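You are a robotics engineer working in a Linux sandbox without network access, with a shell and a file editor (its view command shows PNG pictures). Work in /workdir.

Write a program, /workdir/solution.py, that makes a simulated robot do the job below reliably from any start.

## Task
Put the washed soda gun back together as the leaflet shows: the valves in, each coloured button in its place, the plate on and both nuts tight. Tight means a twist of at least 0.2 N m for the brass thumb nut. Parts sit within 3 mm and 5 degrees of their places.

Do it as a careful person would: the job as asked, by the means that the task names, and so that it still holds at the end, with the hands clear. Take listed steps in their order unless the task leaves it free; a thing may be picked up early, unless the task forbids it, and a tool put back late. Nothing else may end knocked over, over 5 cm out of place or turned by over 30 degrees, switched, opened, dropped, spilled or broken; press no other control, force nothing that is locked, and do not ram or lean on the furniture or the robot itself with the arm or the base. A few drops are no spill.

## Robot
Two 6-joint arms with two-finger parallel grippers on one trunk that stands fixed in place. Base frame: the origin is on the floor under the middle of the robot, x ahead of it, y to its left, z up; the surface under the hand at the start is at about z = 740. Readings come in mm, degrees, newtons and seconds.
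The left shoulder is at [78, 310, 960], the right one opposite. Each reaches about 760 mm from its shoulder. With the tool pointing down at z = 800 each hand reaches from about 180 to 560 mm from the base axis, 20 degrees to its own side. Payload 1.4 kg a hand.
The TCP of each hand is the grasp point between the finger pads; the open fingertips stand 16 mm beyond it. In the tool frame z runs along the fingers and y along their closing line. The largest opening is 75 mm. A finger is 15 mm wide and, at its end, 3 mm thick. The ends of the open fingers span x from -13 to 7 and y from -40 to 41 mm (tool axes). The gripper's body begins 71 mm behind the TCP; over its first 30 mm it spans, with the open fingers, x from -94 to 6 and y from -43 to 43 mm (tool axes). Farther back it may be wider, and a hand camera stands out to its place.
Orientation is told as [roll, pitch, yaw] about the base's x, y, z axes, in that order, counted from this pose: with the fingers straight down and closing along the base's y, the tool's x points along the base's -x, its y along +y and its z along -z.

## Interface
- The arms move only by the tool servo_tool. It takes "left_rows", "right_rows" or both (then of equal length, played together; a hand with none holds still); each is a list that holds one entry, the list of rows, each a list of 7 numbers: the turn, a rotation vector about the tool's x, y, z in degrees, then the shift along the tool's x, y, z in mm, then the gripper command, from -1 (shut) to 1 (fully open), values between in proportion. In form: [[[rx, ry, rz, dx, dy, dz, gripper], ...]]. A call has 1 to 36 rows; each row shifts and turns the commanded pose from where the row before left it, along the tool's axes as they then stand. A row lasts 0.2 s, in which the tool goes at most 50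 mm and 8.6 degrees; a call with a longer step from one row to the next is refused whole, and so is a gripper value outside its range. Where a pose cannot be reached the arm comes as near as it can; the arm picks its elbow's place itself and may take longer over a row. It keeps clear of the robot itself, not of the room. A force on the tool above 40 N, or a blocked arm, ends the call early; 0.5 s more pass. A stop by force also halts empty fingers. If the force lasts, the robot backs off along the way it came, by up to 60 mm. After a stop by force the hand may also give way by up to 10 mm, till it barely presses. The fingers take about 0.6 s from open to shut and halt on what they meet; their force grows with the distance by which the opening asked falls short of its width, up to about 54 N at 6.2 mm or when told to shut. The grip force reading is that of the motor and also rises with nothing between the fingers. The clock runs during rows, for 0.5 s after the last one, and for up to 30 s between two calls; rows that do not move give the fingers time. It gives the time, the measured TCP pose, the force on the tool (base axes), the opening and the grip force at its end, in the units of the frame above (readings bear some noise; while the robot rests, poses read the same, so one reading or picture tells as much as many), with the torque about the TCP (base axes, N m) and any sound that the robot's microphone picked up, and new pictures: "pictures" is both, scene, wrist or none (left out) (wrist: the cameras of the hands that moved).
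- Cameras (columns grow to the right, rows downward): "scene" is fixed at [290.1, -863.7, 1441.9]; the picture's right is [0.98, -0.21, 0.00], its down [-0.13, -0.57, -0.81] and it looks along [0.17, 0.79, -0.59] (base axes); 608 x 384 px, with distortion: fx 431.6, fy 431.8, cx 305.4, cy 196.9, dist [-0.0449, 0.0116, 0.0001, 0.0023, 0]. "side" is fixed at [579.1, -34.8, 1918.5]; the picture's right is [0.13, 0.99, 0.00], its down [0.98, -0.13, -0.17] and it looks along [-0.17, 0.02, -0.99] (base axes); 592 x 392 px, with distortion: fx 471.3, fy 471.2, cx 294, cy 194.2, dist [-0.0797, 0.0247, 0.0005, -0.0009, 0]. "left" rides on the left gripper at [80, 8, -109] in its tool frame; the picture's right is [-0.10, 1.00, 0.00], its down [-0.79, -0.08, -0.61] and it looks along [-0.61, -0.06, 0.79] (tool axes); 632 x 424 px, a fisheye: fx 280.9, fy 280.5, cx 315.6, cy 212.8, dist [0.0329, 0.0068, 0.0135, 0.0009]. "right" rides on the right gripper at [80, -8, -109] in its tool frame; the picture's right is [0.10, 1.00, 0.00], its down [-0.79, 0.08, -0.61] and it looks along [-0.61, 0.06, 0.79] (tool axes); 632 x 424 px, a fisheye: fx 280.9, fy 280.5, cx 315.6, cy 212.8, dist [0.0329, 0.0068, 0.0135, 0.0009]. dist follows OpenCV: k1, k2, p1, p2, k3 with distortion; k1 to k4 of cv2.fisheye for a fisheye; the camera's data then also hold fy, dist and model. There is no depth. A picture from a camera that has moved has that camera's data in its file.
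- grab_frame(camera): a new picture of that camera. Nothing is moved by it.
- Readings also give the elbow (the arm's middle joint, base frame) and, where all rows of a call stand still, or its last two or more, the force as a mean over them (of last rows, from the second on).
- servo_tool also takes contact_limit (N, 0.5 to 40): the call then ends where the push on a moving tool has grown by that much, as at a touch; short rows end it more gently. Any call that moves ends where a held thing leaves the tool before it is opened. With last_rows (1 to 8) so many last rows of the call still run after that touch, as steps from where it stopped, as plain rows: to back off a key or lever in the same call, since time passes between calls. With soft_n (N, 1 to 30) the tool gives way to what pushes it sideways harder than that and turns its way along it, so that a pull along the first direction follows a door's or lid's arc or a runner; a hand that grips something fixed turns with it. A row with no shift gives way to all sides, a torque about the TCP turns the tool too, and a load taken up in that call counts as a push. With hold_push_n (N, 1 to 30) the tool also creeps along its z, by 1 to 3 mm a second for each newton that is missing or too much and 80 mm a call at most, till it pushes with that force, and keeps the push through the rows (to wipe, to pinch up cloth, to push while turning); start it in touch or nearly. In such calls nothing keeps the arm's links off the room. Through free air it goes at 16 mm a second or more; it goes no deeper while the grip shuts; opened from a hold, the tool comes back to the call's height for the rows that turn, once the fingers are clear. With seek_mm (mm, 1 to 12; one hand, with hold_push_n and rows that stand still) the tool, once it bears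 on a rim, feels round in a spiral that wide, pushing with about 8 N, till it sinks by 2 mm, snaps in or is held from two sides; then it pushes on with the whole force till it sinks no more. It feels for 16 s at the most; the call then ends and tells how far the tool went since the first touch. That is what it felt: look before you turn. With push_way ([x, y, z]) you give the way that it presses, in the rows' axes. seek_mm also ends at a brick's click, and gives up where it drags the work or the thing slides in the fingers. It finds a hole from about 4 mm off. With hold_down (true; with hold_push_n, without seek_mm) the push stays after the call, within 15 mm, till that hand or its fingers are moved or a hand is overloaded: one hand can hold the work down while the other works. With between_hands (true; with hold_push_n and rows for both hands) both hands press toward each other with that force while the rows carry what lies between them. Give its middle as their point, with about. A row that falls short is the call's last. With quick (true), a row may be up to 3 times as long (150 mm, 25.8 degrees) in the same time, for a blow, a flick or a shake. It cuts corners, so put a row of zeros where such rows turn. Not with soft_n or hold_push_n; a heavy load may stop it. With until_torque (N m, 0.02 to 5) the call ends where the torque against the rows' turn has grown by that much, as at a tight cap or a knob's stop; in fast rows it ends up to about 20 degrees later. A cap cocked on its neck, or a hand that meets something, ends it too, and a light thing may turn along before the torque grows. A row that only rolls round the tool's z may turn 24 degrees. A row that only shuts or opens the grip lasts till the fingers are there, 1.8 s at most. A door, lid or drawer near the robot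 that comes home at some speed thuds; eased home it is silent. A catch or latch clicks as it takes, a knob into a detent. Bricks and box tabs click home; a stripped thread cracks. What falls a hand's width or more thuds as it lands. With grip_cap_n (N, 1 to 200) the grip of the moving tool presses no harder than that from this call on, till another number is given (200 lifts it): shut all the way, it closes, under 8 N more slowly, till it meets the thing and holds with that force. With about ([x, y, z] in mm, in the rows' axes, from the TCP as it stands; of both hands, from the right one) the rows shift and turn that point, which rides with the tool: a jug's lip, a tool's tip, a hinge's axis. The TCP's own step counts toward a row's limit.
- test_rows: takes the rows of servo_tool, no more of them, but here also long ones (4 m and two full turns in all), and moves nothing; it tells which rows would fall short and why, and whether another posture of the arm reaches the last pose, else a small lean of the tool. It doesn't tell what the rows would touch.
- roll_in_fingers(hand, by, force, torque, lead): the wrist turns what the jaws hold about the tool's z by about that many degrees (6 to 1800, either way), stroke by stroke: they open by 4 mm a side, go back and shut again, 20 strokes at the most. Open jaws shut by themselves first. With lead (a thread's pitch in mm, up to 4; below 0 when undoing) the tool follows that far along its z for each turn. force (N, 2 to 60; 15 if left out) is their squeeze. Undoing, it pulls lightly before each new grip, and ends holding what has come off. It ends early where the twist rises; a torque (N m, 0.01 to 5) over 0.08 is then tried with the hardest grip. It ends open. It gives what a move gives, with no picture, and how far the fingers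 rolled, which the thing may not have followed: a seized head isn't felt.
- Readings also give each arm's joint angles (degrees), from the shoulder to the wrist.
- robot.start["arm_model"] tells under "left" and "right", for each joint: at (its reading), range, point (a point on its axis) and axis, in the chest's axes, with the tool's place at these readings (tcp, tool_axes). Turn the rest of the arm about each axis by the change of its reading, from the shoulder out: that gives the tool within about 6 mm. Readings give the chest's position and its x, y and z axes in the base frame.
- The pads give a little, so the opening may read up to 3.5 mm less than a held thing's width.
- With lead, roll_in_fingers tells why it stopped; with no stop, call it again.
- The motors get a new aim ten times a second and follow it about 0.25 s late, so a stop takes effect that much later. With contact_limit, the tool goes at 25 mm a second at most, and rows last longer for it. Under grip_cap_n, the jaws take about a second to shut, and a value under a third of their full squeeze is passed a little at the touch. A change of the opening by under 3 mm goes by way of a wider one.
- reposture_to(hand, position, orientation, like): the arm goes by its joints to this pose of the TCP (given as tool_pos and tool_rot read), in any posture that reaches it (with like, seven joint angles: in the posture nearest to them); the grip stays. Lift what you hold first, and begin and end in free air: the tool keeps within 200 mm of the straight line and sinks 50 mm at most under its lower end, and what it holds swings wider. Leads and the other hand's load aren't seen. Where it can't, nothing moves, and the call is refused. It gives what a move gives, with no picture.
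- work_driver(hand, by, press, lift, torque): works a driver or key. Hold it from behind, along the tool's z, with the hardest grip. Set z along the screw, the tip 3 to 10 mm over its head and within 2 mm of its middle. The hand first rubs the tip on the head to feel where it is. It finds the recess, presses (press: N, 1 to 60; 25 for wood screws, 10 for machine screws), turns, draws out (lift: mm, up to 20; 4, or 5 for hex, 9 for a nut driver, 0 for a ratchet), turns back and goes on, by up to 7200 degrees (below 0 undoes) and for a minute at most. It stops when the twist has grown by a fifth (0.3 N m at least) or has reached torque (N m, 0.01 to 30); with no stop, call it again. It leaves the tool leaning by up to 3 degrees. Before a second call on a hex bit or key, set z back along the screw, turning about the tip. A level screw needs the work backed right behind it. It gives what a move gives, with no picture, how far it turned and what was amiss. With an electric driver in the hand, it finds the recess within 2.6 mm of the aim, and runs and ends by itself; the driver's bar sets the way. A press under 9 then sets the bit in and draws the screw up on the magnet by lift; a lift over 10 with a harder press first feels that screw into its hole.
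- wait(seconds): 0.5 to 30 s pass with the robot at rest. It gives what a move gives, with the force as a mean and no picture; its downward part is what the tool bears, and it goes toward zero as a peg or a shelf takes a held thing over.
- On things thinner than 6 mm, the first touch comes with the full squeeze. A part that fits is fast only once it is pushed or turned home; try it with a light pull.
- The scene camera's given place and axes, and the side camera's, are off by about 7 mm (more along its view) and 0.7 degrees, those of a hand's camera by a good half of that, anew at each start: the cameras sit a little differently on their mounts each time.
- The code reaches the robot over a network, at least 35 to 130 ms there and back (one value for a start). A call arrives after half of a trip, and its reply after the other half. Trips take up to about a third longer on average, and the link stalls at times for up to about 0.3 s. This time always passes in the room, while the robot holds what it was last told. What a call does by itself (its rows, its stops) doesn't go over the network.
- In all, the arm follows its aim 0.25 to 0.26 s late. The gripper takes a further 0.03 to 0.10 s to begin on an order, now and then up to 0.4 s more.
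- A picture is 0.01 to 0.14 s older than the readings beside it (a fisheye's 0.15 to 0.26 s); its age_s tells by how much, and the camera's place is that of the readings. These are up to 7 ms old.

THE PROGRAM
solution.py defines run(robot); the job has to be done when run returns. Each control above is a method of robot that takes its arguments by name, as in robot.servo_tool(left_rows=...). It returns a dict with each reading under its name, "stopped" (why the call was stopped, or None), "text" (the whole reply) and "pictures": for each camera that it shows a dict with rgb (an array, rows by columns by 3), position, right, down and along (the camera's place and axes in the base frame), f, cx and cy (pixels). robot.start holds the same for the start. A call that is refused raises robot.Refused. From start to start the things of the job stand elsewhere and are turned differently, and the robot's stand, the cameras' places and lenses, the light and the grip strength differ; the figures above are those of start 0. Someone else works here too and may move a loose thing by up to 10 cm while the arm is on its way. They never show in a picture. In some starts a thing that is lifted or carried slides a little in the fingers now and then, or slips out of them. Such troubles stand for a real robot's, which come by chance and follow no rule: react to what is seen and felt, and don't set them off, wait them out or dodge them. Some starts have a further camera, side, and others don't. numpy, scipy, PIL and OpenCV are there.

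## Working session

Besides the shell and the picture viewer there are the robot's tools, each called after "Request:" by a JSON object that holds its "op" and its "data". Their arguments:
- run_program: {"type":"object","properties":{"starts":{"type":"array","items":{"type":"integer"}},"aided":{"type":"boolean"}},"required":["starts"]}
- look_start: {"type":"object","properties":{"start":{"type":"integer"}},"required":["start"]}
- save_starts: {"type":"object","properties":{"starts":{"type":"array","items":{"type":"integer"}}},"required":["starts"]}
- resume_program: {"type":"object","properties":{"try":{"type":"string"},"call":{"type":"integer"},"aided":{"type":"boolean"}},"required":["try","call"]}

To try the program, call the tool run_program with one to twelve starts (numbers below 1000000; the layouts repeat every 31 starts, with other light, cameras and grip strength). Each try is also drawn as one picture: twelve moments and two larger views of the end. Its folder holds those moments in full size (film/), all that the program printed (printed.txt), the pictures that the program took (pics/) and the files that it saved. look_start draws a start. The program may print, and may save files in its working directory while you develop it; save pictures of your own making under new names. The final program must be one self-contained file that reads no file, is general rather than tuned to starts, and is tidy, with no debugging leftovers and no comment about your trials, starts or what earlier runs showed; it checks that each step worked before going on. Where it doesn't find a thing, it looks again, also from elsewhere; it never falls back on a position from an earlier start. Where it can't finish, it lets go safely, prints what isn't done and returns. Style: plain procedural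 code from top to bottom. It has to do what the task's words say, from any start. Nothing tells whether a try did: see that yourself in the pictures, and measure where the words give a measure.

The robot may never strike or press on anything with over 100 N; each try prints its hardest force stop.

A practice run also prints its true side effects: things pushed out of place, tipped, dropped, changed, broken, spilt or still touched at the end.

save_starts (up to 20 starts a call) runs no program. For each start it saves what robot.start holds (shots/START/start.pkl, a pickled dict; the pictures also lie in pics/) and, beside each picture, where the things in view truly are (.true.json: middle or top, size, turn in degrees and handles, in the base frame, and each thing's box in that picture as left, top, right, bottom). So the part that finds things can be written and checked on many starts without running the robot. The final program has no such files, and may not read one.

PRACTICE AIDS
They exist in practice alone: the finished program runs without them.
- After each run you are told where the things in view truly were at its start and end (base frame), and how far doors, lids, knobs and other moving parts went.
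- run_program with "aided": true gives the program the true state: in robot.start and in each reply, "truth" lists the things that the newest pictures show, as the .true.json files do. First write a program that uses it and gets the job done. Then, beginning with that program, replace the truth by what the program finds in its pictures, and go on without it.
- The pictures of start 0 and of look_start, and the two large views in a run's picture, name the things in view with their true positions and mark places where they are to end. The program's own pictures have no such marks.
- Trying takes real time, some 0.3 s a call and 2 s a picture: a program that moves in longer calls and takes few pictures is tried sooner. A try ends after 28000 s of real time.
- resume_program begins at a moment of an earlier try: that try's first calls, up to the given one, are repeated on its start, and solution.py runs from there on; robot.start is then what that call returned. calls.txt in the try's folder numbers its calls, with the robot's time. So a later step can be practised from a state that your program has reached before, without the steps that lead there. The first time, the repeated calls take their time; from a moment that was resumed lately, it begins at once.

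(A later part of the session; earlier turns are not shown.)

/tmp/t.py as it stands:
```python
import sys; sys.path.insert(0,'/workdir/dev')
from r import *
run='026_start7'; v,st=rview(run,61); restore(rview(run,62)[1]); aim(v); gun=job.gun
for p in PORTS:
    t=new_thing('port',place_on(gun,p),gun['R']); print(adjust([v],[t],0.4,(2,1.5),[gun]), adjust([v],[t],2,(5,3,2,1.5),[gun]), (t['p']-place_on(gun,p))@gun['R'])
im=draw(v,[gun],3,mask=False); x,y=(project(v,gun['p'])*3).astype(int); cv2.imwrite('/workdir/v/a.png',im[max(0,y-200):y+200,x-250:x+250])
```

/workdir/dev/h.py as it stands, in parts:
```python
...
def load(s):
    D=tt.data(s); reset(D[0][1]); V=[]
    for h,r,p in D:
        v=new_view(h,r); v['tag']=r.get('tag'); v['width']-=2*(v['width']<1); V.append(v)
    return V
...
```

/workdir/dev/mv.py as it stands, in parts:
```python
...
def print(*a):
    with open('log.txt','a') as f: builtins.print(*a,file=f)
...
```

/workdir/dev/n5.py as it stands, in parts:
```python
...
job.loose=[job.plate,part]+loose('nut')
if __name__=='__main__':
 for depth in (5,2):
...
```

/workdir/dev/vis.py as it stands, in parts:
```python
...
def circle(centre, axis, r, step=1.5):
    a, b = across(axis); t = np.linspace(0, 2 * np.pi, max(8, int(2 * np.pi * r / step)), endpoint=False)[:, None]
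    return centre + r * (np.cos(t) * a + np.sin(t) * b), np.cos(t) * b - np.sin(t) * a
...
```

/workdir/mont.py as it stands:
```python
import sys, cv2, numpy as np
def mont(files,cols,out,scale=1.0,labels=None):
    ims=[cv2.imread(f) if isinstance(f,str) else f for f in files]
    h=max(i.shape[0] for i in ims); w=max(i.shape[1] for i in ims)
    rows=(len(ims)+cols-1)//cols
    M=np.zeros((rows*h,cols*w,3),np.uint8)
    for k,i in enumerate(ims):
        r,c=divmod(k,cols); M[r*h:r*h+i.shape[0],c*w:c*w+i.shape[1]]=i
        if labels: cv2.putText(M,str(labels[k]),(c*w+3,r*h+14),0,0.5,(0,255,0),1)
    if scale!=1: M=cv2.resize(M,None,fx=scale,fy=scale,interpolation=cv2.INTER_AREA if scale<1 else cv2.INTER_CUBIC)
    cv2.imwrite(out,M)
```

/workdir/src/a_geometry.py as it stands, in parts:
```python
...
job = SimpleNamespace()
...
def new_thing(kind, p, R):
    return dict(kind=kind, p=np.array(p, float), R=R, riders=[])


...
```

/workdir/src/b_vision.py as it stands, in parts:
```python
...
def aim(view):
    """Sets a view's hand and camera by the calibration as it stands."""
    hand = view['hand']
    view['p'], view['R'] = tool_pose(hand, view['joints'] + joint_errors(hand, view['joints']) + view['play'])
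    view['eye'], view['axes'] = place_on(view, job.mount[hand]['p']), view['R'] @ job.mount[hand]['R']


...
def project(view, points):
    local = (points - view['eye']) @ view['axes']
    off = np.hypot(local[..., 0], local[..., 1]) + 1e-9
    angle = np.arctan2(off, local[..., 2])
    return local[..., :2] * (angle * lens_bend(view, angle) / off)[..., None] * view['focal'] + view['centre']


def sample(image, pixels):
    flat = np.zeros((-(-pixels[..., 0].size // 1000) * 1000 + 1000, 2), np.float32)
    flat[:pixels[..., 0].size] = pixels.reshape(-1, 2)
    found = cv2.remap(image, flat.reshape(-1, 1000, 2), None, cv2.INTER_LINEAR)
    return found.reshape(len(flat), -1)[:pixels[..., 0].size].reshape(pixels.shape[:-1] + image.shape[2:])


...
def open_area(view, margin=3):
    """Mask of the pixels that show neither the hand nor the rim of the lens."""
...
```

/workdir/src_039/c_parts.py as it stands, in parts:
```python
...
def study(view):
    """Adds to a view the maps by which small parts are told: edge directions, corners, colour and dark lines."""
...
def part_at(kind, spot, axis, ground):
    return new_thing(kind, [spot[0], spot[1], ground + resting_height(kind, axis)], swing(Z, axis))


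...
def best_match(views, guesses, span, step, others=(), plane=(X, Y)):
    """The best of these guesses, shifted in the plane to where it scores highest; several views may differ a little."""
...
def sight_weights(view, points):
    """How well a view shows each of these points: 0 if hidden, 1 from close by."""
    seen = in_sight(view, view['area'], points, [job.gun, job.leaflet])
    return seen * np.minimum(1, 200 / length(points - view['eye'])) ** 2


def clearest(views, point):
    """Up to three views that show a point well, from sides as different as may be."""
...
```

Request:
{"op": "run_program", "data": {"starts": [209,23,54,85,116,147], "aided": true}}

```text
start 209: the program ran to its end; ended at 450 s after 110 calls; force stops 0; side effects: none; picture: runs/041_start209/film.png
truly, at the start (base frame, mm): soda gun body middle [523.0, 85.0, 803.0], turned 134.0 degrees; gun valve middle [539.0, 233.0, 753.0], turned -105.0 degrees; blue gun button middle [353.0, -183.0, 758.0], turned -176.0 degrees; gun valve middle [414.0, 421.0, 753.0], turned -16.0 degrees; brown gun button middle [411.0, -292.0, 748.0], turned -5.0 degrees; gun valve middle [247.0, 82.0, 763.0], turned -169.0 degrees; yellow gun button middle [367.0, 57.0, 758.0], turned -11.0 degrees; gun valve middle [355.0, 400.0, 753.0], turned 36.0 degrees; green gun button middle [363.0, -324.0, 748.0], turned -82.0 degrees; gun valve middle [508.0, 236.0, 763.0], turned 24.0 degrees; red gun button middle [324.0, -231.0, 758.0], turned -140.0 degrees; gun valve middle [543.0, 372.0, 753.0], turned 175.0 degrees; orange gun button middle [200.0, 135.0, 748.0], turned -118.0 degrees; button plate middle [300.0, 205.0, 761.0], turned -90.0 degrees; brass thumb nut middle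 [472.0, -126.0, 761.0], turned 38.0 degrees; brass thumb nut middle [509.0, -249.0, 761.0], turned -98.0 degrees
truly, at the end (base frame, mm): soda gun body middle [523.0, 85.0, 803.0], turned 134.0 degrees; gun valve middle [539.0, 233.0, 753.0], turned -105.0 degrees; blue gun button middle [353.0, -183.0, 758.0], turned -176.0 degrees; gun valve middle [414.0, 421.0, 753.0], turned -16.0 degrees; brown gun button middle [411.0, -292.0, 748.0], turned -5.0 degrees; gun valve middle [366.0, -45.0, 763.0], turned 154.0 degrees; yellow gun button middle [367.0, 57.0, 758.0], turned -11.0 degrees; gun valve middle [355.0, 400.0, 753.0], turned 36.0 degrees; green gun button middle [363.0, -324.0, 748.0], turned -82.0 degrees; gun valve middle [508.0, 236.0, 763.0], turned 24.0 degrees; red gun button middle [324.0, -231.0, 758.0], turned -140.0 degrees; gun valve middle [543.0, 372.0, 753.0], turned 175.0 degrees; orange gun button middle [387.0, 17.0, 759.0], turned 13.0 degrees; button plate middle [300.0, 205.0, 761.0], turned -90.0 degrees; brass thumb nut middle [472.0, -126.0, 761.0], turned 38.0 degrees; brass thumb nut middle [509.0, -249.0, 761.0], turned -98.0 degrees
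valve [237.  83. 763.] 0 10.0 ('right', 76, 15, 0.1)
button [190. 137. 748.] 0 10.0 ('left', 5, -25, 0.6)
stopped in row 13 (left hand): the held thing left the tool; the commanded pose is now the measured one
button [235.  61. 758.] 180 10.0 ('left', 33, -40, 1.0)
button [236.  58. 758.] 180 10.0 ('right', 93, 50, 0.5)
moved after 4

start 23: the program ran to its end; ended at 269 s after 56 calls; force stops 0; side effects: none; picture: runs/041_start23/film.png
truly, at the start (base frame, mm): soda gun body middle [523.0, 85.0, 803.0], turned 134.0 degrees; gun valve middle [539.0, 233.0, 753.0], turned -105.0 degrees; blue gun button middle [353.0, -183.0, 758.0], turned -176.0 degrees; gun valve middle [414.0, 421.0, 753.0], turned -16.0 degrees; brown gun button middle [411.0, -292.0, 748.0], turned -5.0 degrees; gun valve middle [247.0, 82.0, 763.0], turned -169.0 degrees; yellow gun button middle [367.0, 57.0, 758.0], turned -11.0 degrees; gun valve middle [355.0, 400.0, 753.0], turned 36.0 degrees; green gun button middle [363.0, -324.0, 748.0], turned -82.0 degrees; gun valve middle [508.0, 236.0, 763.0], turned 24.0 degrees; red gun button middle [324.0, -231.0, 758.0], turned -140.0 degrees; gun valve middle [543.0, 372.0, 753.0], turned 175.0 degrees; orange gun button middle [200.0, 135.0, 748.0], turned -118.0 degrees; button plate middle [300.0, 205.0, 761.0], turned -90.0 degrees; brass thumb nut middle [472.0, -126.0, 761.0], turned 38.0 degrees; brass thumb nut middle [509.0, -249.0, 761.0], turned -98.0 degrees
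truly, at the end (base frame, mm): soda gun body middle [523.0, 85.0, 803.0], turned 134.0 degrees; gun valve middle [539.0, 233.0, 753.0], turned -105.0 degrees; blue gun button middle [353.0, -183.0, 758.0], turned -176.0 degrees; gun valve middle [414.0, 421.0, 753.0], turned -16.0 degrees; brown gun button middle [411.0, -292.0, 748.0], turned -5.0 degrees; gun valve middle [368.0, -21.0, 763.0], turned 150.0 degrees; yellow gun button middle [351.0, 144.0, 758.0], turned -1.0 degrees; gun valve middle [355.0, 400.0, 753.0], turned 36.0 degrees; green gun button middle [363.0, -324.0, 748.0], turned -82.0 degrees; gun valve middle [508.0, 236.0, 763.0], turned 24.0 degrees; red gun button middle [324.0, -231.0, 758.0], turned -140.0 degrees; gun valve middle [543.0, 372.0, 753.0], turned 175.0 degrees; orange gun button middle [200.0, 135.0, 748.0], turned -118.0 degrees; button plate middle [300.0, 205.0, 761.0], turned -90.0 degrees; brass thumb nut middle [472.0, -126.0, 761.0], turned 38.0 degrees; brass thumb nut middle [509.0, -249.0, 761.0], turned -98.0 degrees
valve [236.  83. 763.] 0 12.0 ('right', 80, 15, 0.1)
moved after 1

start 54: the program ran to its end; ended at 152 s after 51 calls; force stops 0; side effects: none; picture: runs/041_start54/film.png
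truly, at the start (base frame, mm): soda gun body middle [523.0, 85.0, 803.0], turned 134.0 degrees; gun valve middle [539.0, 233.0, 753.0], turned -105.0 degrees; blue gun button middle [353.0, -183.0, 758.0], turned -176.0 degrees; gun valve middle [414.0, 421.0, 753.0], turned -16.0 degrees; brown gun button middle [411.0, -292.0, 748.0], turned -5.0 degrees; gun valve middle [247.0, 82.0, 763.0], turned -169.0 degrees; yellow gun button middle [367.0, 57.0, 758.0], turned -11.0 degrees; gun valve middle [355.0, 400.0, 753.0], turned 36.0 degrees; green gun button middle [363.0, -324.0, 748.0], turned -82.0 degrees; gun valve middle [508.0, 236.0, 763.0], turned 24.0 degrees; red gun button middle [324.0, -231.0, 758.0], turned -140.0 degrees; gun valve middle [543.0, 372.0, 753.0], turned 175.0 degrees; orange gun button middle [200.0, 135.0, 748.0], turned -118.0 degrees; button plate middle [300.0, 205.0, 761.0], turned -90.0 degrees; brass thumb nut middle [472.0, -126.0, 761.0], turned 38.0 degrees; brass thumb nut middle [509.0, -249.0, 761.0], turned -98.0 degrees
truly, at the end (base frame, mm): soda gun body middle [523.0, 85.0, 803.0], turned 134.0 degrees; gun valve middle [539.0, 233.0, 753.0], turned -105.0 degrees; blue gun button middle [353.0, -183.0, 758.0], turned -176.0 degrees; gun valve middle [414.0, 421.0, 753.0], turned -16.0 degrees; brown gun button middle [411.0, -292.0, 748.0], turned -5.0 degrees; gun valve middle [368.0, -42.0, 763.0], turned 157.0 degrees; yellow gun button middle [367.0, 57.0, 758.0], turned -11.0 degrees; green gun button middle [363.0, -324.0, 748.0], turned -82.0 degrees; gun valve middle [508.0, 236.0, 763.0], turned 24.0 degrees; red gun button middle [324.0, -231.0, 758.0], turned -140.0 degrees; gun valve middle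 [543.0, 372.0, 753.0], turned 175.0 degrees; orange gun button middle [369.0, 497.0, 748.0], turned 175.0 degrees; button plate middle [300.0, 205.0, 761.0], turned -90.0 degrees; brass thumb nut middle [472.0, -126.0, 761.0], turned 38.0 degrees; brass thumb nut middle [509.0, -249.0, 761.0], turned -98.0 degrees; soda gun leaflet middle [657.0, -297.0, 873.0], turned -91.0 degrees
valve [237.  84. 763.] 0 12.0 ('right', 72, 10, 0.1)
button [190. 137. 749.] 0 12.0 ('left', 5, -25, 0.6)
moved after 2

start 85: the program ran to its end; ended at 228 s after 72 calls; force stops 0; side effects: none; picture: runs/041_start85/film.png
truly, at the start (base frame, mm): soda gun body middle [523.0, 85.0, 803.0], turned 134.0 degrees; gun valve middle [539.0, 233.0, 753.0], turned -105.0 degrees; blue gun button middle [353.0, -183.0, 758.0], turned -176.0 degrees; gun valve middle [414.0, 421.0, 753.0], turned -16.0 degrees; brown gun button middle [411.0, -292.0, 748.0], turned -5.0 degrees; gun valve middle [247.0, 82.0, 763.0], turned -169.0 degrees; yellow gun button middle [367.0, 57.0, 758.0], turned -11.0 degrees; gun valve middle [355.0, 400.0, 753.0], turned 36.0 degrees; green gun button middle [363.0, -324.0, 748.0], turned -82.0 degrees; gun valve middle [508.0, 236.0, 763.0], turned 24.0 degrees; red gun button middle [324.0, -231.0, 758.0], turned -140.0 degrees; gun valve middle [543.0, 372.0, 753.0], turned 175.0 degrees; orange gun button middle [200.0, 135.0, 748.0], turned -118.0 degrees; button plate middle [300.0, 205.0, 761.0], turned -90.0 degrees; brass thumb nut middle [472.0, -126.0, 761.0], turned 38.0 degrees; brass thumb nut middle [509.0, -249.0, 761.0], turned -98.0 degrees
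truly, at the end (base frame, mm): soda gun body middle [523.0, 85.0, 803.0], turned 134.0 degrees; gun valve middle [539.0, 233.0, 753.0], turned -105.0 degrees; blue gun button middle [353.0, -183.0, 758.0], turned -176.0 degrees; gun valve middle [414.0, 421.0, 753.0], turned -16.0 degrees; brown gun button middle [411.0, -292.0, 748.0], turned -5.0 degrees; gun valve middle [365.0, -44.0, 763.0], turned 156.0 degrees; yellow gun button middle [367.0, 57.0, 758.0], turned -11.0 degrees; gun valve middle [355.0, 400.0, 753.0], turned 36.0 degrees; green gun button middle [363.0, -324.0, 748.0], turned -82.0 degrees; gun valve middle [508.0, 236.0, 763.0], turned 24.0 degrees; red gun button middle [324.0, -231.0, 758.0], turned -140.0 degrees; gun valve middle [543.0, 372.0, 753.0], turned 175.0 degrees; orange gun button middle [296.0, 64.0, 758.0], turned -134.0 degrees; button plate middle [300.0, 205.0, 761.0], turned -90.0 degrees; brass thumb nut middle [472.0, -126.0, 761.0], turned 38.0 degrees; brass thumb nut middle [509.0, -249.0, 761.0], turned -98.0 degrees
valve [237.  85. 763.] 0 12.0 ('right', 75, 15, 0.1)
button [190. 138. 748.] 0 12.0 ('left', 3, -25, 0.6)
stopped in row 11 (left hand): the held thing left the tool; the commanded pose is now the measured one
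moved after 2

start 116: the program ran to its end; ended at 251 s after 75 calls; force stops 0; side effects: none; picture: runs/041_start116/film.png
truly, at the start (base frame, mm): soda gun body middle [523.0, 85.0, 803.0], turned 134.0 degrees; gun valve middle [539.0, 233.0, 753.0], turned -105.0 degrees; blue gun button middle [353.0, -183.0, 758.0], turned -176.0 degrees; gun valve middle [414.0, 421.0, 753.0], turned -16.0 degrees; brown gun button middle [411.0, -292.0, 748.0], turned -5.0 degrees; gun valve middle [247.0, 82.0, 763.0], turned -169.0 degrees; yellow gun button middle [367.0, 57.0, 758.0], turned -11.0 degrees; gun valve middle [355.0, 400.0, 753.0], turned 36.0 degrees; green gun button middle [363.0, -324.0, 748.0], turned -82.0 degrees; gun valve middle [508.0, 236.0, 763.0], turned 24.0 degrees; red gun button middle [324.0, -231.0, 758.0], turned -140.0 degrees; gun valve middle [543.0, 372.0, 753.0], turned 175.0 degrees; orange gun button middle [200.0, 135.0, 748.0], turned -118.0 degrees; button plate middle [300.0, 205.0, 761.0], turned -90.0 degrees; brass thumb nut middle [472.0, -126.0, 761.0], turned 38.0 degrees; brass thumb nut middle [509.0, -249.0, 761.0], turned -98.0 degrees
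truly, at the end (base frame, mm): soda gun body middle [523.0, 85.0, 803.0], turned 134.0 degrees; gun valve middle [539.0, 233.0, 753.0], turned -105.0 degrees; blue gun button middle [353.0, -183.0, 758.0], turned -176.0 degrees; gun valve middle [414.0, 421.0, 753.0], turned -16.0 degrees; brown gun button middle [411.0, -292.0, 748.0], turned -5.0 degrees; gun valve middle [367.0, -42.0, 763.0], turned 153.0 degrees; yellow gun button middle [367.0, 57.0, 758.0], turned -11.0 degrees; gun valve middle [355.0, 400.0, 753.0], turned 36.0 degrees; green gun button middle [363.0, -324.0, 748.0], turned -82.0 degrees; gun valve middle [508.0, 236.0, 763.0], turned 24.0 degrees; red gun button middle [469.0, 498.0, 748.0], turned -57.0 degrees; gun valve middle [543.0, 372.0, 753.0], turned 175.0 degrees; orange gun button middle [371.0, 498.0, 748.0], turned -180.0 degrees; button plate middle [300.0, 205.0, 761.0], turned -90.0 degrees; brass thumb nut middle [472.0, -126.0, 761.0], turned 38.0 degrees; brass thumb nut middle [509.0, -249.0, 761.0], turned -98.0 degrees
valve [238.  84. 763.] 0 12.0 ('right', 76, 15, 0.1)
button [190. 137. 748.] 0 12.0 ('left', 2, -25, 0.6)
button [ 263. -164.  758.] 0 12.0 ('left', 292, 20, 0.1)
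moved after 3

start 147: the program ran to its end; ended at 167 s after 52 calls; force stops 0; side effects: none; picture: runs/041_start147/film.png
truly, at the start (base frame, mm): soda gun body middle [523.0, 85.0, 803.0], turned 134.0 degrees; gun valve middle [539.0, 233.0, 753.0], turned -105.0 degrees; blue gun button middle [353.0, -183.0, 758.0], turned -176.0 degrees; gun valve middle [414.0, 421.0, 753.0], turned -16.0 degrees; brown gun button middle [411.0, -292.0, 748.0], turned -5.0 degrees; gun valve middle [247.0, 82.0, 763.0], turned -169.0 degrees; yellow gun button middle [367.0, 57.0, 758.0], turned -11.0 degrees; gun valve middle [355.0, 400.0, 753.0], turned 36.0 degrees; green gun button middle [363.0, -324.0, 748.0], turned -82.0 degrees; gun valve middle [508.0, 236.0, 763.0], turned 24.0 degrees; red gun button middle [324.0, -231.0, 758.0], turned -140.0 degrees; gun valve middle [543.0, 372.0, 753.0], turned 175.0 degrees; orange gun button middle [200.0, 135.0, 748.0], turned -118.0 degrees; button plate middle [300.0, 205.0, 761.0], turned -90.0 degrees; brass thumb nut middle [472.0, -126.0, 761.0], turned 38.0 degrees; brass thumb nut middle [509.0, -249.0, 761.0], turned -98.0 degrees
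truly, at the end (base frame, mm): soda gun body middle [523.0, 85.0, 803.0], turned 134.0 degrees; gun valve middle [539.0, 233.0, 753.0], turned -105.0 degrees; blue gun button middle [353.0, -183.0, 758.0], turned -176.0 degrees; gun valve middle [414.0, 421.0, 753.0], turned -16.0 degrees; brown gun button middle [411.0, -292.0, 748.0], turned -5.0 degrees; gun valve middle [367.0, -41.0, 763.0], turned 151.0 degrees; yellow gun button middle [367.0, 57.0, 758.0], turned -11.0 degrees; gun valve middle [355.0, 400.0, 753.0], turned 36.0 degrees; green gun button middle [363.0, -324.0, 748.0], turned -82.0 degrees; gun valve middle [508.0, 236.0, 763.0], turned 24.0 degrees; red gun button middle [324.0, -231.0, 758.0], turned -140.0 degrees; gun valve middle [543.0, 372.0, 753.0], turned 175.0 degrees; orange gun button middle [369.0, 497.0, 748.0], turned 177.0 degrees; button plate middle [300.0, 205.0, 761.0], turned -90.0 degrees; brass thumb nut middle [472.0, -126.0, 761.0], turned 38.0 degrees; brass thumb nut middle [509.0, -249.0, 761.0], turned -98.0 degrees
valve [236.  84. 763.] 0 11.0 ('right', 80, 15, 0.1)
button [190. 137. 749.] 0 11.0 ('left', 3, -25, 0.6)
moved after 2
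```

```bash
cd /workdir; cp sol_039.py solution.py; for s in 209 23 54 85 116 147; do echo == $s; grep -E "RELAY|sight|take miss|held|PRINT|REPLAN|BLOCKED|ASKEW|set down" runs/041_start$s/log.txt | sed -n '/RELAY button/,$p' | cut -c1-200 | head -14; done
```

```text
== 209
132/28 RELAY button [190.16 137.23 748.5 ] 0.0 left 4.54 -25.0 0 0.58
140/28 sight button [187.75 136.92 748.36] moved [-2.41 -0.32 -0.14] tilt 0.0 0.71 reverse 0.49 ('orange', [200.0, 135.0, 748.0], 'tilt', 0, 'yaw', -118.0)
147/28 sight button [188.63 137.06 748.29] moved [ 0.88  0.14 -0.06] tilt 0.01 0.69 reverse 0.46 ('orange', [200.0, 135.0, 748.0], 'tilt', 0, 'yaw', -118.0)
147/28 take miss [ 2.13 -1.04 -0.41]
151/28 held scores 0.2 0.22 1.92 10.0
151/29 held [-4.63 -0.29 17.8 ] axis [ 0.41 -0.   -0.91] moved [-0.02 -0.29 -0.06] 0 at [190.59 135.97 784.76] ('orange', [202.0, 134.0, 785.0], 'tilt', 0, 'yaw', -118.0)
151/29 set down 2.99 [360.   500.   748.61] 0.6
155/29   . 50 l 24 [338.2 218.7 959.9] off [ -23.7 -278.6  148.2] F [0.1, 0.0, -0.6] Mz -0.05 w 0.0 stopped in row 13 (left hand): the held thing left the tool; the commanded pose is now the measured 
156/29 PRINT stopped in row 13 (left hand): the held thing left the tool; the commanded pose is now the measured one
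341/99 PRINT button [235.  61. 758.] 180 10.0 ('left', 33, -40, 1.0)
341/115 RELAY button [234.96  61.46 758.04] 179.82 left 32.79 -40.0 0 1.02
379/115 sight button [236.39  57.7  758.08] moved [ 1.43 -3.76  0.04] tilt 179.82 0.77 reverse 0.72 ('orange', [248.0, 56.0, 758.0], 'tilt', 180, 'yaw', 101.0)
381/115 BLOCKED
381/115 REPLAN
== 23
== 54
122/27 RELAY button [190.43 136.78 748.56] 0.0 left 4.72 -25.0 0 0.58
129/28 sight button [189.2  137.18 748.5 ] moved [-1.23  0.4  -0.06] tilt 0.01 0.72 reverse 0.58 ('orange', [200.0, 135.0, 748.0], 'tilt', 0, 'yaw', -118.0)
133/28 sight button [189.44 136.76 748.36] moved [ 0.24 -0.42 -0.15] tilt 0.01 0.68 reverse 0.4 ('orange', [200.0, 135.0, 748.0], 'tilt', 0, 'yaw', -118.0)
133/28 take miss [ 2.18 -2.02  0.55]
137/28 held scores 0.19 0.21 1.8 10.0
137/28 held [-4.06 -0.08 17.46] axis [ 0.43  0.   -0.9 ] moved [-0.21 -0.08 -0.15] 0 at [190.98 136.01 784.53] ('orange', [201.0, 134.0, 785.0], 'tilt', 0, 'yaw', -118.0)
137/29 set down 3.05 [360.   500.   748.62] 0.64
152/29 sight button [358.64 501.19 748.5 ] moved [-1.23  1.21  0.  ] tilt 0.0 0.73 reverse 0.58 ('orange', [369.0, 497.0, 748.0], 'tilt', 0, 'yaw', 175.0)
152/29 PRINT moved after 2
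== 85
155/37 RELAY button [189.81 138.34 748.5 ] 0.0 left 3.42 -25.0 0 0.58
163/37 sight button [187.97 137.8  748.43] moved [-1.85 -0.54 -0.07] tilt 0.0 0.73 reverse 0.53 ('orange', [200.0, 135.0, 748.0], 'tilt', 0, 'yaw', -118.0)
169/38 sight button [189.04 138.11 748.25] moved [ 1.07  0.31 -0.18] tilt 0.01 0.68 reverse 0.45 ('orange', [200.0, 135.0, 748.0], 'tilt', 0, 'yaw', -118.0)
169/38 take miss [1.52 1.14 0.04]
173/38 held scores 0.23 0.24 0.61 10.0
173/38 held [-4.03 -0.18 18.1 ] axis [ 0.42 -0.   -0.91] moved [-0.14 -0.18 -0.07] 0 at [191.08 137.13 784.97] ('orange', [201.0, 134.0, 785.0], 'tilt', 0, 'yaw', -118.0)
173/38 set down 2.96 [360.   500.   748.52] 0.1
177/39   . 57 l 24 [289.1 148.9 998.3] off [ -73.  -347.8  186.6] F [0.8, -0.8, -1.2] Mz -0.04 w 0.0 stopped in row 11 (left hand): the held thing left the tool; the commanded pose is now the measured
177/39 PRINT stopped in row 11 (left hand): the held thing left the tool; the commanded pose is now the measured one
228/45 PRINT moved after 2
== 116
182/46 RELAY button [190.11 137.25 748.48] 0.0 left 1.8 -25.0 0 0.58
190/46 sight button [187.94 137.   748.47] moved [-2.18 -0.26 -0.01] tilt 0.01 0.73 reverse 0.53 ('orange', [200.0, 135.0, 748.0], 'tilt', 0, 'yaw', -118.0)
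196/47 sight button [188.64 137.   748.43] moved [ 0.7  -0.   -0.05] tilt 0.02 0.66 reverse 0.45 ('orange', [200.0, 135.0, 748.0], 'tilt', 0, 'yaw', -118.0)
196/47 take miss [ 1.16 -0.39 -0.39]
200/47 held scores 0.19 0.23 1.37 10.0
200/47 held [-3.56 -0.25 18.52] axis [ 0.42 -0.   -0.91] moved [-0.36 -0.25 -0.24] 0 at [190.39 136.41 785.08] ('orange', [201.0, 134.0, 785.0], 'tilt', 0, 'yaw', -118.0)
200/47 set down 2.93 [360.   500.   748.51] 0.08
215/48 sight button [361.16 500.61 748.46] moved [-0.06  0.57 -0.04] tilt 0.01 0.69 reverse 0.54 ('orange', [371.0, 498.0, 748.0], 'tilt', 0, 'yaw', -180.0)
215/51 PRINT button [ 263. -164.  758.] 0 12.0 ('left', 292, 20, 0.1)
215/53 RELAY button [ 263.13 -163.92  758.44] 0.01 left 291.52 20.0 0 0.09
228/54 sight button [ 260.43 -161.9   758.23] moved [-2.7   2.03 -0.21] tilt 0.01 0.8 reverse 0.38 ('red gu', [270.0, -164.0, 758.0], 'tilt', 0, 'yaw', -142.0)
231/54 sight button [ 259.52 -162.25  757.99] moved [-0.91 -0.35 -0.24] tilt 0.01 0.71 reverse 0.37 ('red gu', [270.0, -164.0, 758.0], 'tilt', 0, 'yaw', -142.0)
231/54 take miss [-2.8  -0.8  -0.73]
235/54 held scores 0.53 0.54 0.65 10.0
== 147
136/28 RELAY button [190.16 136.79 748.54] 0.0 left 3.1 -25.0 0 0.58
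144/29 sight button [188.36 137.78 748.55] moved [-1.79  0.99  0.01] tilt 0.01 0.74 reverse 0.54 ('orange', [200.0, 135.0, 748.0], 'tilt', 0, 'yaw', -118.0)
148/29 sight button [188.83 137.29 748.47] moved [ 0.47 -0.5  -0.08] tilt 0.02 0.75 reverse 0.46 ('orange', [200.0, 135.0, 748.0], 'tilt', 0, 'yaw', -118.0)
148/29 take miss [ 1.48 -1.54  0.04]
152/29 held scores 0.21 0.23 0.9 0.0
152/29 held [-3.45 -0.32 17.89] axis [ 0.42 -0.   -0.91] moved [-0.25 -0.32 -0.25] 0 at [190.49 136.39 785.5 ] ('orange', [201.0, 134.0, 785.0], 'tilt', 0, 'yaw', -118.0)
152/30 set down 2.99 [360.   500.   748.58] 0.47
167/30 sight button [358.79 500.48 748.5 ] moved [-0.19  0.51  0.  ] tilt 0.0 0.75 reverse 0.6 ('orange', [369.0, 497.0, 748.0], 'tilt', 0, 'yaw', 177.0)
167/30 PRINT moved after 2
```

```bash
cd /workdir; for s in 209 23; do grep " calibrate " runs/041_start$s/log.txt | tail -1; done; grep -E "look round|FOUND|spot.* \[ ?(1[789]|20)" runs/041_start23/log.txt | cut -c1-150; grep -A14 "RELAY button \[190" runs/041_start209/log.txt | grep "  \. " | cut -c1-170; grep -A14 "RELAY button \[1" runs/041_start85/log.txt | grep "  \. " | cut -c1-170;  grep -A20 "RELAY button \[1" runs/041_start54/log.txt | grep "  \. " | cut -c1-170
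```

```text
86/16 calibrate [0.69 0.76 0.56] gun [535.89  66.28 835.81] 134.19 [ 0.01  0.09  0.14 -0.06  0.02  0.19 -9.19  2.27  1.65 -0.04  0.08 -0.  ] [-0.19  0.11  0.3   4.6   1.07  0.21 10.27 -2.36 -0.55 -0.03  0.02 -0.  ]
89/17 calibrate [0.67 0.77 0.47] gun [535.38  66.6  835.2 ] 134.35 [ 0.02  0.01  0.12  0.1   0.2   0.36 -9.78  1.48  0.9  -0.01  0.07  0.  ] [-0.23  0.16  0.41  4.79  1.1   0.3  11.81 -1.64 -1.38 -0.13  0.   -0.  ]
35/6 look round [ 307.76 -226.23  759.96] 0.59 ('right', np.float64(186.49837394646886))
37/6 look round [ 397.63 -286.43  750.  ] 0.55 ('right', np.float64(187.55801764389622))
44/6 look round [278.68 181.83 773.89] 0.25 ('left', np.float64(186.1571452287927))
48/6 look round [500.8  235.34 760.05] 0.32 ('left', np.float64(189.366781046536))
50/6 look round [345.16 397.69 750.  ] 0.2 ('left', np.float64(184.9369590617253))
54/7 look round [566.38  49.19 761.44] 0.16 ('left', np.float64(235.00892543175883))
57/7 look round [353.41  61.67 760.01] 0.17 ('left', np.float64(184.70922576681426))
62/7 look round [222.13 385.96 750.  ] 0.12 ('left', np.float64(187.08083111361515))
70/7 look round [578.28   4.16 760.8 ] 0.12 ('right', np.float64(234.62082981575577))
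77/8 look round [456.05 349.44 760.07] 0.14 ('left', np.float64(188.8295106894501))
85/8 look round [ 220.99 -124.04  759.97] 0.07 ('right', np.float64(187.0803562933551))
89/8 look round [182.58 140.05 750.  ] 0.11 ('right', np.float64(188.536482442444))
89/21 FOUND valve [499.26 237.5  763.43] tilt 0.0 -80.99 0.82 [ 0.01  0.02 -0.47]
89/21 FOUND valve [345.25 402.05 753.47] tilt 0.01 -90.12 0.81 [ 0.04  0.08 -0.57]
89/22 FOUND valve [533.77 374.09 753.47] tilt 0.01 -67.19 0.74 [ 0.04  0.09 -0.61]
89/22 FOUND valve [404.55 423.23 753.45] tilt 0.0 -96.21 0.73 [ 0.04  0.07 -0.74]
89/22 FOUND button [ 314.71 -230.05  758.38] tilt 0.0 175.08 0.72 [ 1.04 -0.03 -0.31]
89/22 FOUND button [ 353.29 -322.45  748.32] tilt 0.0 133.51 0.68 [-0.55  0.54 -0.34]
89/22 FOUND valve [236.46  82.57 763.46] tilt 0.0 -70.0 0.67 [-0.04 -0.05  0.03]
89/22 FOUND button [ 343.94 -181.78  758.51] tilt 0.0 20.37 0.67 [-0.6  -0.49 -0.4 ]
89/22 FOUND nut [ 500.14 -248.55  760.86] tilt 0.01 -21.44 0.65 [0.23 0.9  0.08]
89/22 FOUND nut [ 464.66 -124.29  760.87] tilt 0.01 21.02 0.63 [0.17 0.85 0.08]
89/22 FOUND button [ 401.41 -290.94  748.42] tilt 0.0 -114.14 0.62 [ 0.48  0.31 -0.69]
121/35 look round [ 512.05 -234.43  750.  ] 0.38 ('right', np.float64(186.9606565623992))
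124/35 look round [661.96 -81.34 750.  ] 0.3 ('right', np.float64(298.0883943383065))
132/36 look round [532.76 233.58 750.  ] 0.25 ('left', np.float64(189.46756918898785))
135/36 look round [469.82 140.54 767.75] 0.22 ('left', np.float64(181.52320063659647))
135/40 FOUND valve [529.35 233.93 753.49] tilt 0.0 157.27 0.61 [ 0.11  0.12 -0.17]
135/49 spot True [173. 329. 750.] 2 valve [169. 331. 746.] 84 0.12
135/51 FOUND button [341.39 145.67 758.42] tilt 0.01 -121.64 0.41 [0.15 0.93 0.08]
155/51 look round [613.89  23.63 757.14] 0.19 ('left', np.float64(297.7339379268253))
166/51 look round [283.73 275.42 774.19] 0.22 ('right', np.float64(189.72615110872255))
171/52 look round [ 442.98 -117.48  759.89] 0.19 ('right', np.float64(180.0510920537802))
175/52 look round [577.87  62.61 759.74] 0.11 ('right', np.float64(188.14651821069512))
195/68 look round [ 643.99 -135.35  750.  ] 0.27 ('right', np.float64(289.71372148790357))
198/68 look round [508.9    8.57 759.99] 0.1 ('right', np.float64(229.8548453350882))
207/69 look round [625.88  41.64 750.  ] 0.11 ('left', np.float64(234.7420274012092))
211/69 look round [382.76 224.49 760.13] 0.12 ('left', np.float64(188.67184354007048))
211/71 spot False [185. 140. 750.] 3 button [191. 140. 749.] 0 0.16
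211/75 spot True [185. 140. 750.] 3 button [191. 140. 749.] 0 0.16
137/28   . 42 r 16 [ 305.4 -410.9 1017.1] off [-0.1  1.5 -3.7] F [0.9, -0.2, -1.2] Mz 0.02 w 26.5 
140/28   . 43 l 14 [197.9 137.  809.1] off [ 1.7 -0.7  2.7] F [-0.2, 0.0, 1.6] Mz -0.03 w 29.2 
143/28   . 44 l 9 [191.5 138.4 766.1] off [1.9 0.2 2.5] F [-0.2, 0.0, 1.0] Mz -0.04 w 29.2 
145/28   . 45 l 9 [192.  138.2 766.3] off [1.6 0.3 2.6] F [-0.3, 0.0, 1.3] Mz -0.03 w 29.2 
147/28   . 46 l 3 [192.6 138.6 766.6] off [0.6 0.4 0.3] F [0.2, 0.5, 0.4] Mz 0.0 w 29.2 
147/28   . 47 l 1 [192.3 137.2 766.4] off [0.2 0.4 0.1] F [1.1, -0.9, 0.5] Mz -0.05 w 29.2 
149/28   . 48 l 2 [192.1 137.2 766.4] off [0.  0.3 0.1] F [0.7, -0.2, 0.1] Mz -0.01 w 15.5 
159/37   . 49 r 16 [ 308.4 -415.  1017.4] off [ 1.6 -2.8 -3.5] F [1.1, 0.4, 0.4] Mz 0.01 w 26.1 
163/37   . 50 l 14 [195.4 140.7 809.3] off [-0.5  2.   2.9] F [1.0, 0.6, 1.1] Mz 0.0 w 29.2 
165/37   . 51 l 9 [191.  139.8 766.8] off [1.2 0.9 3.1] F [0.5, 0.4, 0.5] Mz 0.01 w 29.2 
168/37   . 52 l 9 [193.6 137.5 765.9] off [ 2.7 -0.8  2.4] F [-0.8, 0.2, 1.1] Mz 0.02 w 29.2 
169/37   . 53 l 3 [193.6 137.3 766.1] off [-0.  -0.2  0.2] F [0.9, -0.6, 0.0] Mz -0.02 w 29.2 
170/38   . 54 l 1 [193.3 138.  766.1] off [-0.2 -0.7  0.2] F [-0.7, -0.6, -0.1] Mz 0.03 w 29.2 
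171/38   . 55 l 2 [193.3 138.2 766.3] off [-0.2 -0.5  0.4] F [-0.1, 0.7, 0.3] Mz 0.04 w 15.5 
126/27   . 40 r 16 [ 310.1 -411.5 1018.8] off [ 2.6 -0.1 -1.5] F [-0.7, 0.0, -1.2] Mz 0.01 w 26.4 
129/28   . 41 l 14 [198.5 137.3 808.4] off [2.  0.1 1.9] F [1.4, 0.2, 0.6] Mz -0.01 w 28.8 
132/28   . 42 l 9 [193.1 139.  765.5] off [2.1 0.6 1.8] F [-0.7, 1.2, 1.1] Mz -0.03 w 28.8 
133/28   . 43 l 3 [193.3 139.3 765.7] off [0.2 0.3 0.2] F [-0.3, -0.1, 0.1] Mz 0.02 w 28.8 
134/28   . 44 l 1 [193.4 137.1 765.8] off [0.1 0.5 0.3] F [0.6, -0.3, 1.2] Mz 0.0 w 28.8 
135/28   . 45 l 2 [193.5 137.1 765.9] off [0.1 0.5 0.4] F [-0.3, 0.2, -0.4] Mz 0.01 w 15.3 
137/28   . 46 l 7 [194.8 136.2 802.1] off [-2.3  1.2 -3.4] F [0.5, 0.9, -0.9] Mz -0.01 w 15.3 
143/29   . 47 l 24 [362.9 496.  814.1] off [ 1.  -0.8  3. ] F [0.1, -0.1, 0.4] Mz 0.0 w 15.3 
146/29   . 48 l 9 [361.7 495.2 773.6] off [1.9 1.7 4.6] F [-0.2, -0.3, 0.2] Mz 0.0 w 15.3 
```

```bash
cd /workdir/dev; cat r.py; cat > n7.py <<'EOF'
from h import *
V=[]
for f in sorted(glob.glob('/workdir/runs/041_start23/views/*.pkl')):
    v,st=pickle.load(open(f,'rb')); v['rgb']=cv2.imdecode(v['rgb'],1); V.append(v); last=st if len(V)<=34 else last
for k,x in last.items(): setattr(job,k,x)
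job.stand=new_thing('stand',900*Z,np.eye(3))
V=V[:34]
for v in V: aim(v)
P=np.array([190,137,748.5])
if __name__=='__main__':
  T=[]
  print([v['n'] for v in clearest(V,P)],[v['n'] for v in clearest(V[:22],P)])
  for v in V:
    w=sight_weights(v,P[None])[0]
    if w>0:
        s=study(v); part=part_at('button',P,Z,740)
        print(v['n'],v['hand'],v['eye'],round(w,2),'corner',sample(s['corner'],project(v,P[None])),best_match([s],[part],4,1,[job.board])['score'])
        im=v['rgb'][...,::-1].copy(); u=project(v,P).astype(int); cv2.circle(im,tuple(u),25,(0,255,0),1); cv2.putText(im,str(v['n']),(40,40),0,1,(0,255,255),2); T.append(im)
  T+=[T[0]*0]*(-len(T)%3)
  cv2.imwrite('/workdir/v/n7.png',cv2.resize(np.vstack([np.hstack(T[i:i+3]) for i in range(0,len(T),3)]),None,fx=.8,fy=.8))
EOF
python n7.py
```

```text
from h import *
def rview(run,n):
    v,st=pickle.load(open('/workdir/runs/%s/views/%03d.pkl'%(run,n),'rb')); v['rgb']=cv2.imdecode(v['rgb'],1); v.setdefault('area',open_area(v,7)); return v,st
def restore(st):
    for k,x in st.items(): setattr(job,k,x)
def rviews(run):
    N=len(glob.glob('/workdir/runs/%s/views/*'%run)); return [rview(run,n) for n in range(1,N+1)]
def truth_of(V):
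    T={}
    for v in V:
        for t in v.get('truth') or []: T[(t['name'],tuple(t['centre']))]=t
    return [dict(t,kind=kind_of(t)) for t in T.values() if kind_of(t)]
def cropped(v,t,n=34,sc=3,both=True):
    u=project(v,t['p']); im=cv2.copyMakeBorder(v['rgb'][...,::-1],n,n,n,n,0); x,y=np.clip(np.rint(u).astype(int),0,[631,423])
    a=cv2.resize(im[y:y+2*n,x:x+2*n],None,fx=sc,fy=sc,interpolation=cv2.INTER_CUBIC); b=a.copy()
    rows=edges_of(t,v); rows=rows[in_sight(v,open_area(v,2),rows[:,:3],[t]+t['riders'])]
    for q in (project(v,rows[:,:3])-[x-n,y-n]+.5)*sc-.5:
        i,j=np.rint(q).astype(int)
        if 0<=i<len(a) and 0<=j<len(a): b[j,i]=(0,255,0) if t['kind']!='button' else (255,0,255)
    return np.hstack([a,b]) if both else b
_restore=restore
def restore(st):
    _restore(st)
    if 'offsets' in st: job.errors={h:np.array([st['offsets'][h]+[0,.6,.2,0,0,0],-STANCE]) for h in HANDS}
[22, 13, 34] [22, 13, 9]
1 left [ 189.68  338.88 1090.28] 0.25 corner [3.37] 0.43299841954885043
5 left [ 185.38  193.9  1128.18] 0.27 corner [3.19] 0.5416724525823365
9 right [ 217.12 -142.79 1085.67] 0.21 corner [2.84] 0.4603087089948539
10 right [ 184.49  -68.33 1126.45] 0.22 corner [2.5] 0.4709984519287187
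13 left [254.31 307.96 909.33] 0.68 corner [1.9] 0.7030824489633843
22 right [110.65 136.29 922.94] 1.0 corner [0.02] -0.2841970098077315
29 right [ 463.58 -240.68  889.56] 0.17 corner [3.14] 0.07726367066315488
34 left [417.4  287.26 934.65] 0.37 corner [2.98] 0.5794665266660086
```

View /workdir/v/n7.png

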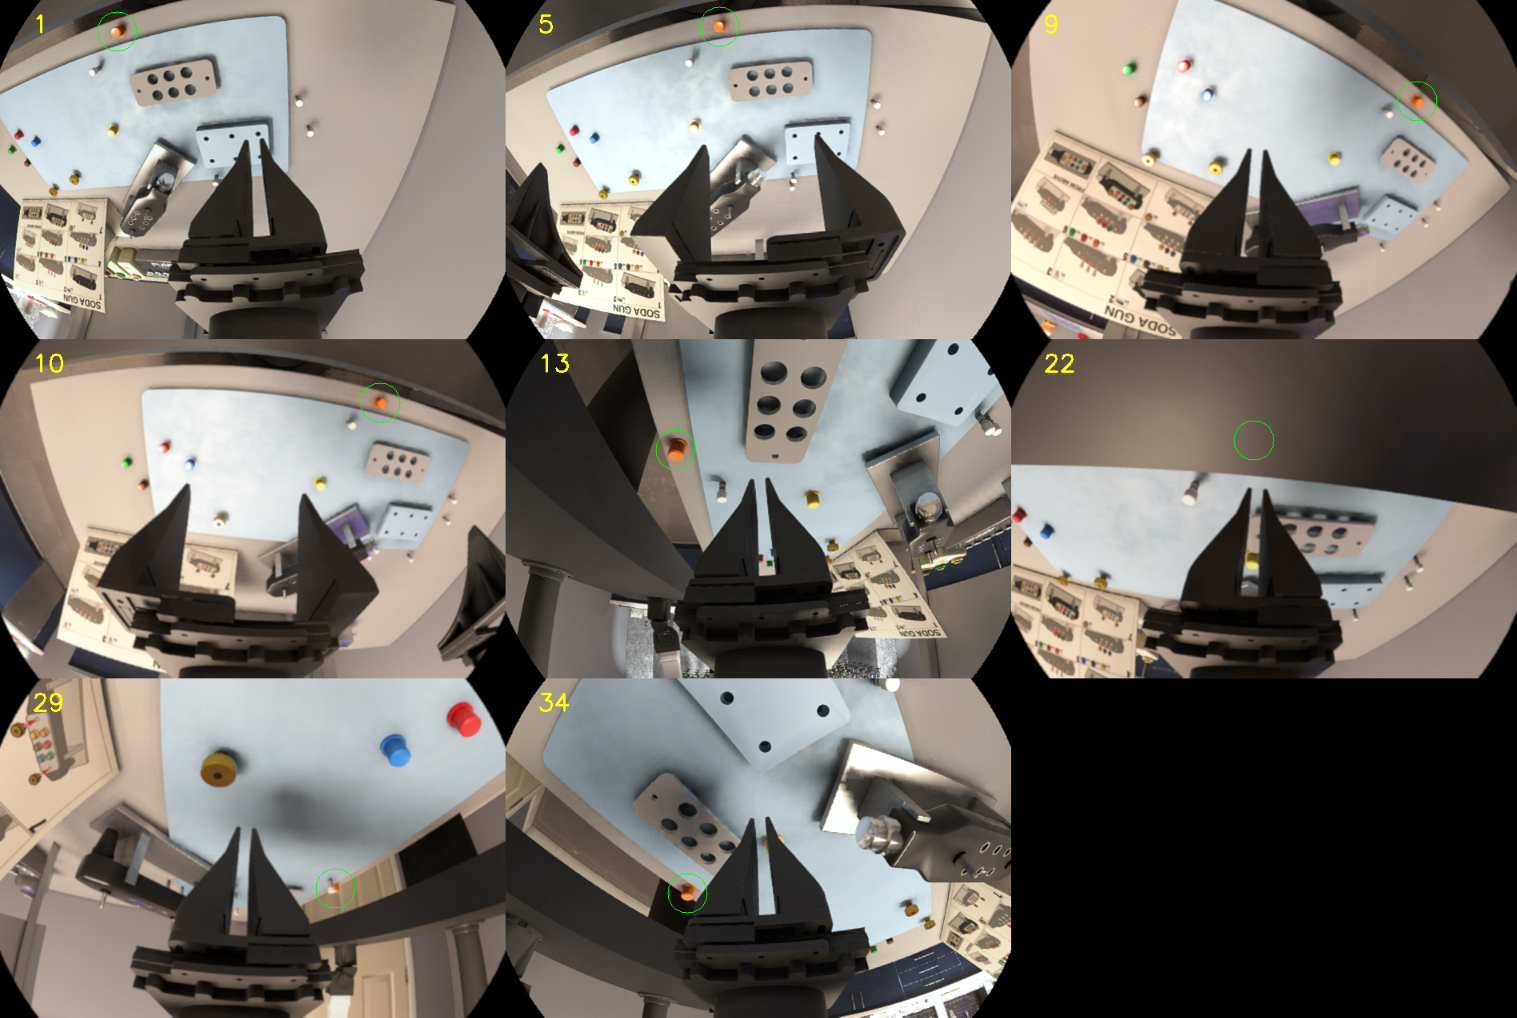

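```bash
cd /workdir/dev; cat > n8.py <<'EOF'
from n7 import *
ys=np.arange(-150,250,10.)
for n in (22,10,5,9,13,34,29):
    v=V[n-1]; g=cv2.GaussianBlur(np.log(v['rgb'].astype(np.float32).mean(2)+8),(0,0),.8); G=np.hypot(cv2.Sobel(g,-1,1,0),cv2.Sobel(g,-1,0,1)); A=open_area(v)
    out=[]
    for z in (800,820,840,850,860,870,880):
        xs=np.arange(100,165,1.); S=[]
        for x in xs:
            u=project(v,np.c_[0*ys+x,ys,0*ys+z]); a=sample(A,u)>0; S.append(np.median(sample(G,u)[a]) if a.sum()>4 else 0)
        S=np.array(S); pk=[(int(xs[k]),round(float(S[k]),2)) for k in range(1,len(xs)-1) if S[k]>=S[k-1] and S[k]>S[k+1] and S[k]>.15]
        out.append((z,pk))
    print(n,out)
EOF
python n8.py
```

```text
22 [(800, []), (820, []), (840, []), (850, [(159, 1.1)]), (860, [(152, 1.58)]), (870, [(145, 1.15)]), (880, [(139, 1.85)])]
10 [(800, [(145, 0.54), (153, 1.47)]), (820, [(147, 0.57), (155, 1.34)]), (840, [(149, 0.56), (157, 1.33)]), (850, [(151, 0.57), (158, 1.27)]), (860, [(152, 0.57), (159, 1.26)]), (870, [(153, 0.59), (160, 1.27)]), (880, [(154, 0.55), (161, 1.36)])]
5 [(800, [(145, 1.06), (153, 1.19), (158, 0.17)]), (820, [(147, 1.08), (155, 0.78), (159, 0.17)]), (840, [(150, 1.02), (156, 0.75)]), (850, [(151, 1.04), (157, 0.79)]), (860, [(152, 1.08), (158, 0.74), (162, 0.17)]), (870, [(153, 1.08), (159, 0.76)]), (880, [(154, 0.99), (160, 0.73)])]
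9 [(800, [(136, 0.16), (154, 0.2)]), (820, [(142, 0.17), (158, 0.26)]), (840, [(148, 0.18), (163, 0.23)]), (850, [(150, 0.18)]), (860, [(153, 0.21)]), (870, [(156, 0.21)]), (880, [(159, 0.24)])]
13 [(800, [(158, 1.33)]), (820, []), (840, [(117, 0.71)]), (850, [(137, 0.71)]), (860, [(156, 0.66)]), (870, []), (880, [])]
34 [(800, []), (820, []), (840, []), (850, [(128, 0.74)]), (860, [(162, 0.73)]), (870, []), (880, [])]
29 [(800, []), (820, []), (840, []), (850, []), (860, []), (870, [(106, 0.37), (113, 0.46), (119, 0.53), (127, 0.62), (132, 0.72), (135, 0.76), (143, 0.89), (150, 0.92), (159, 0.96)]), (880, [])]
```

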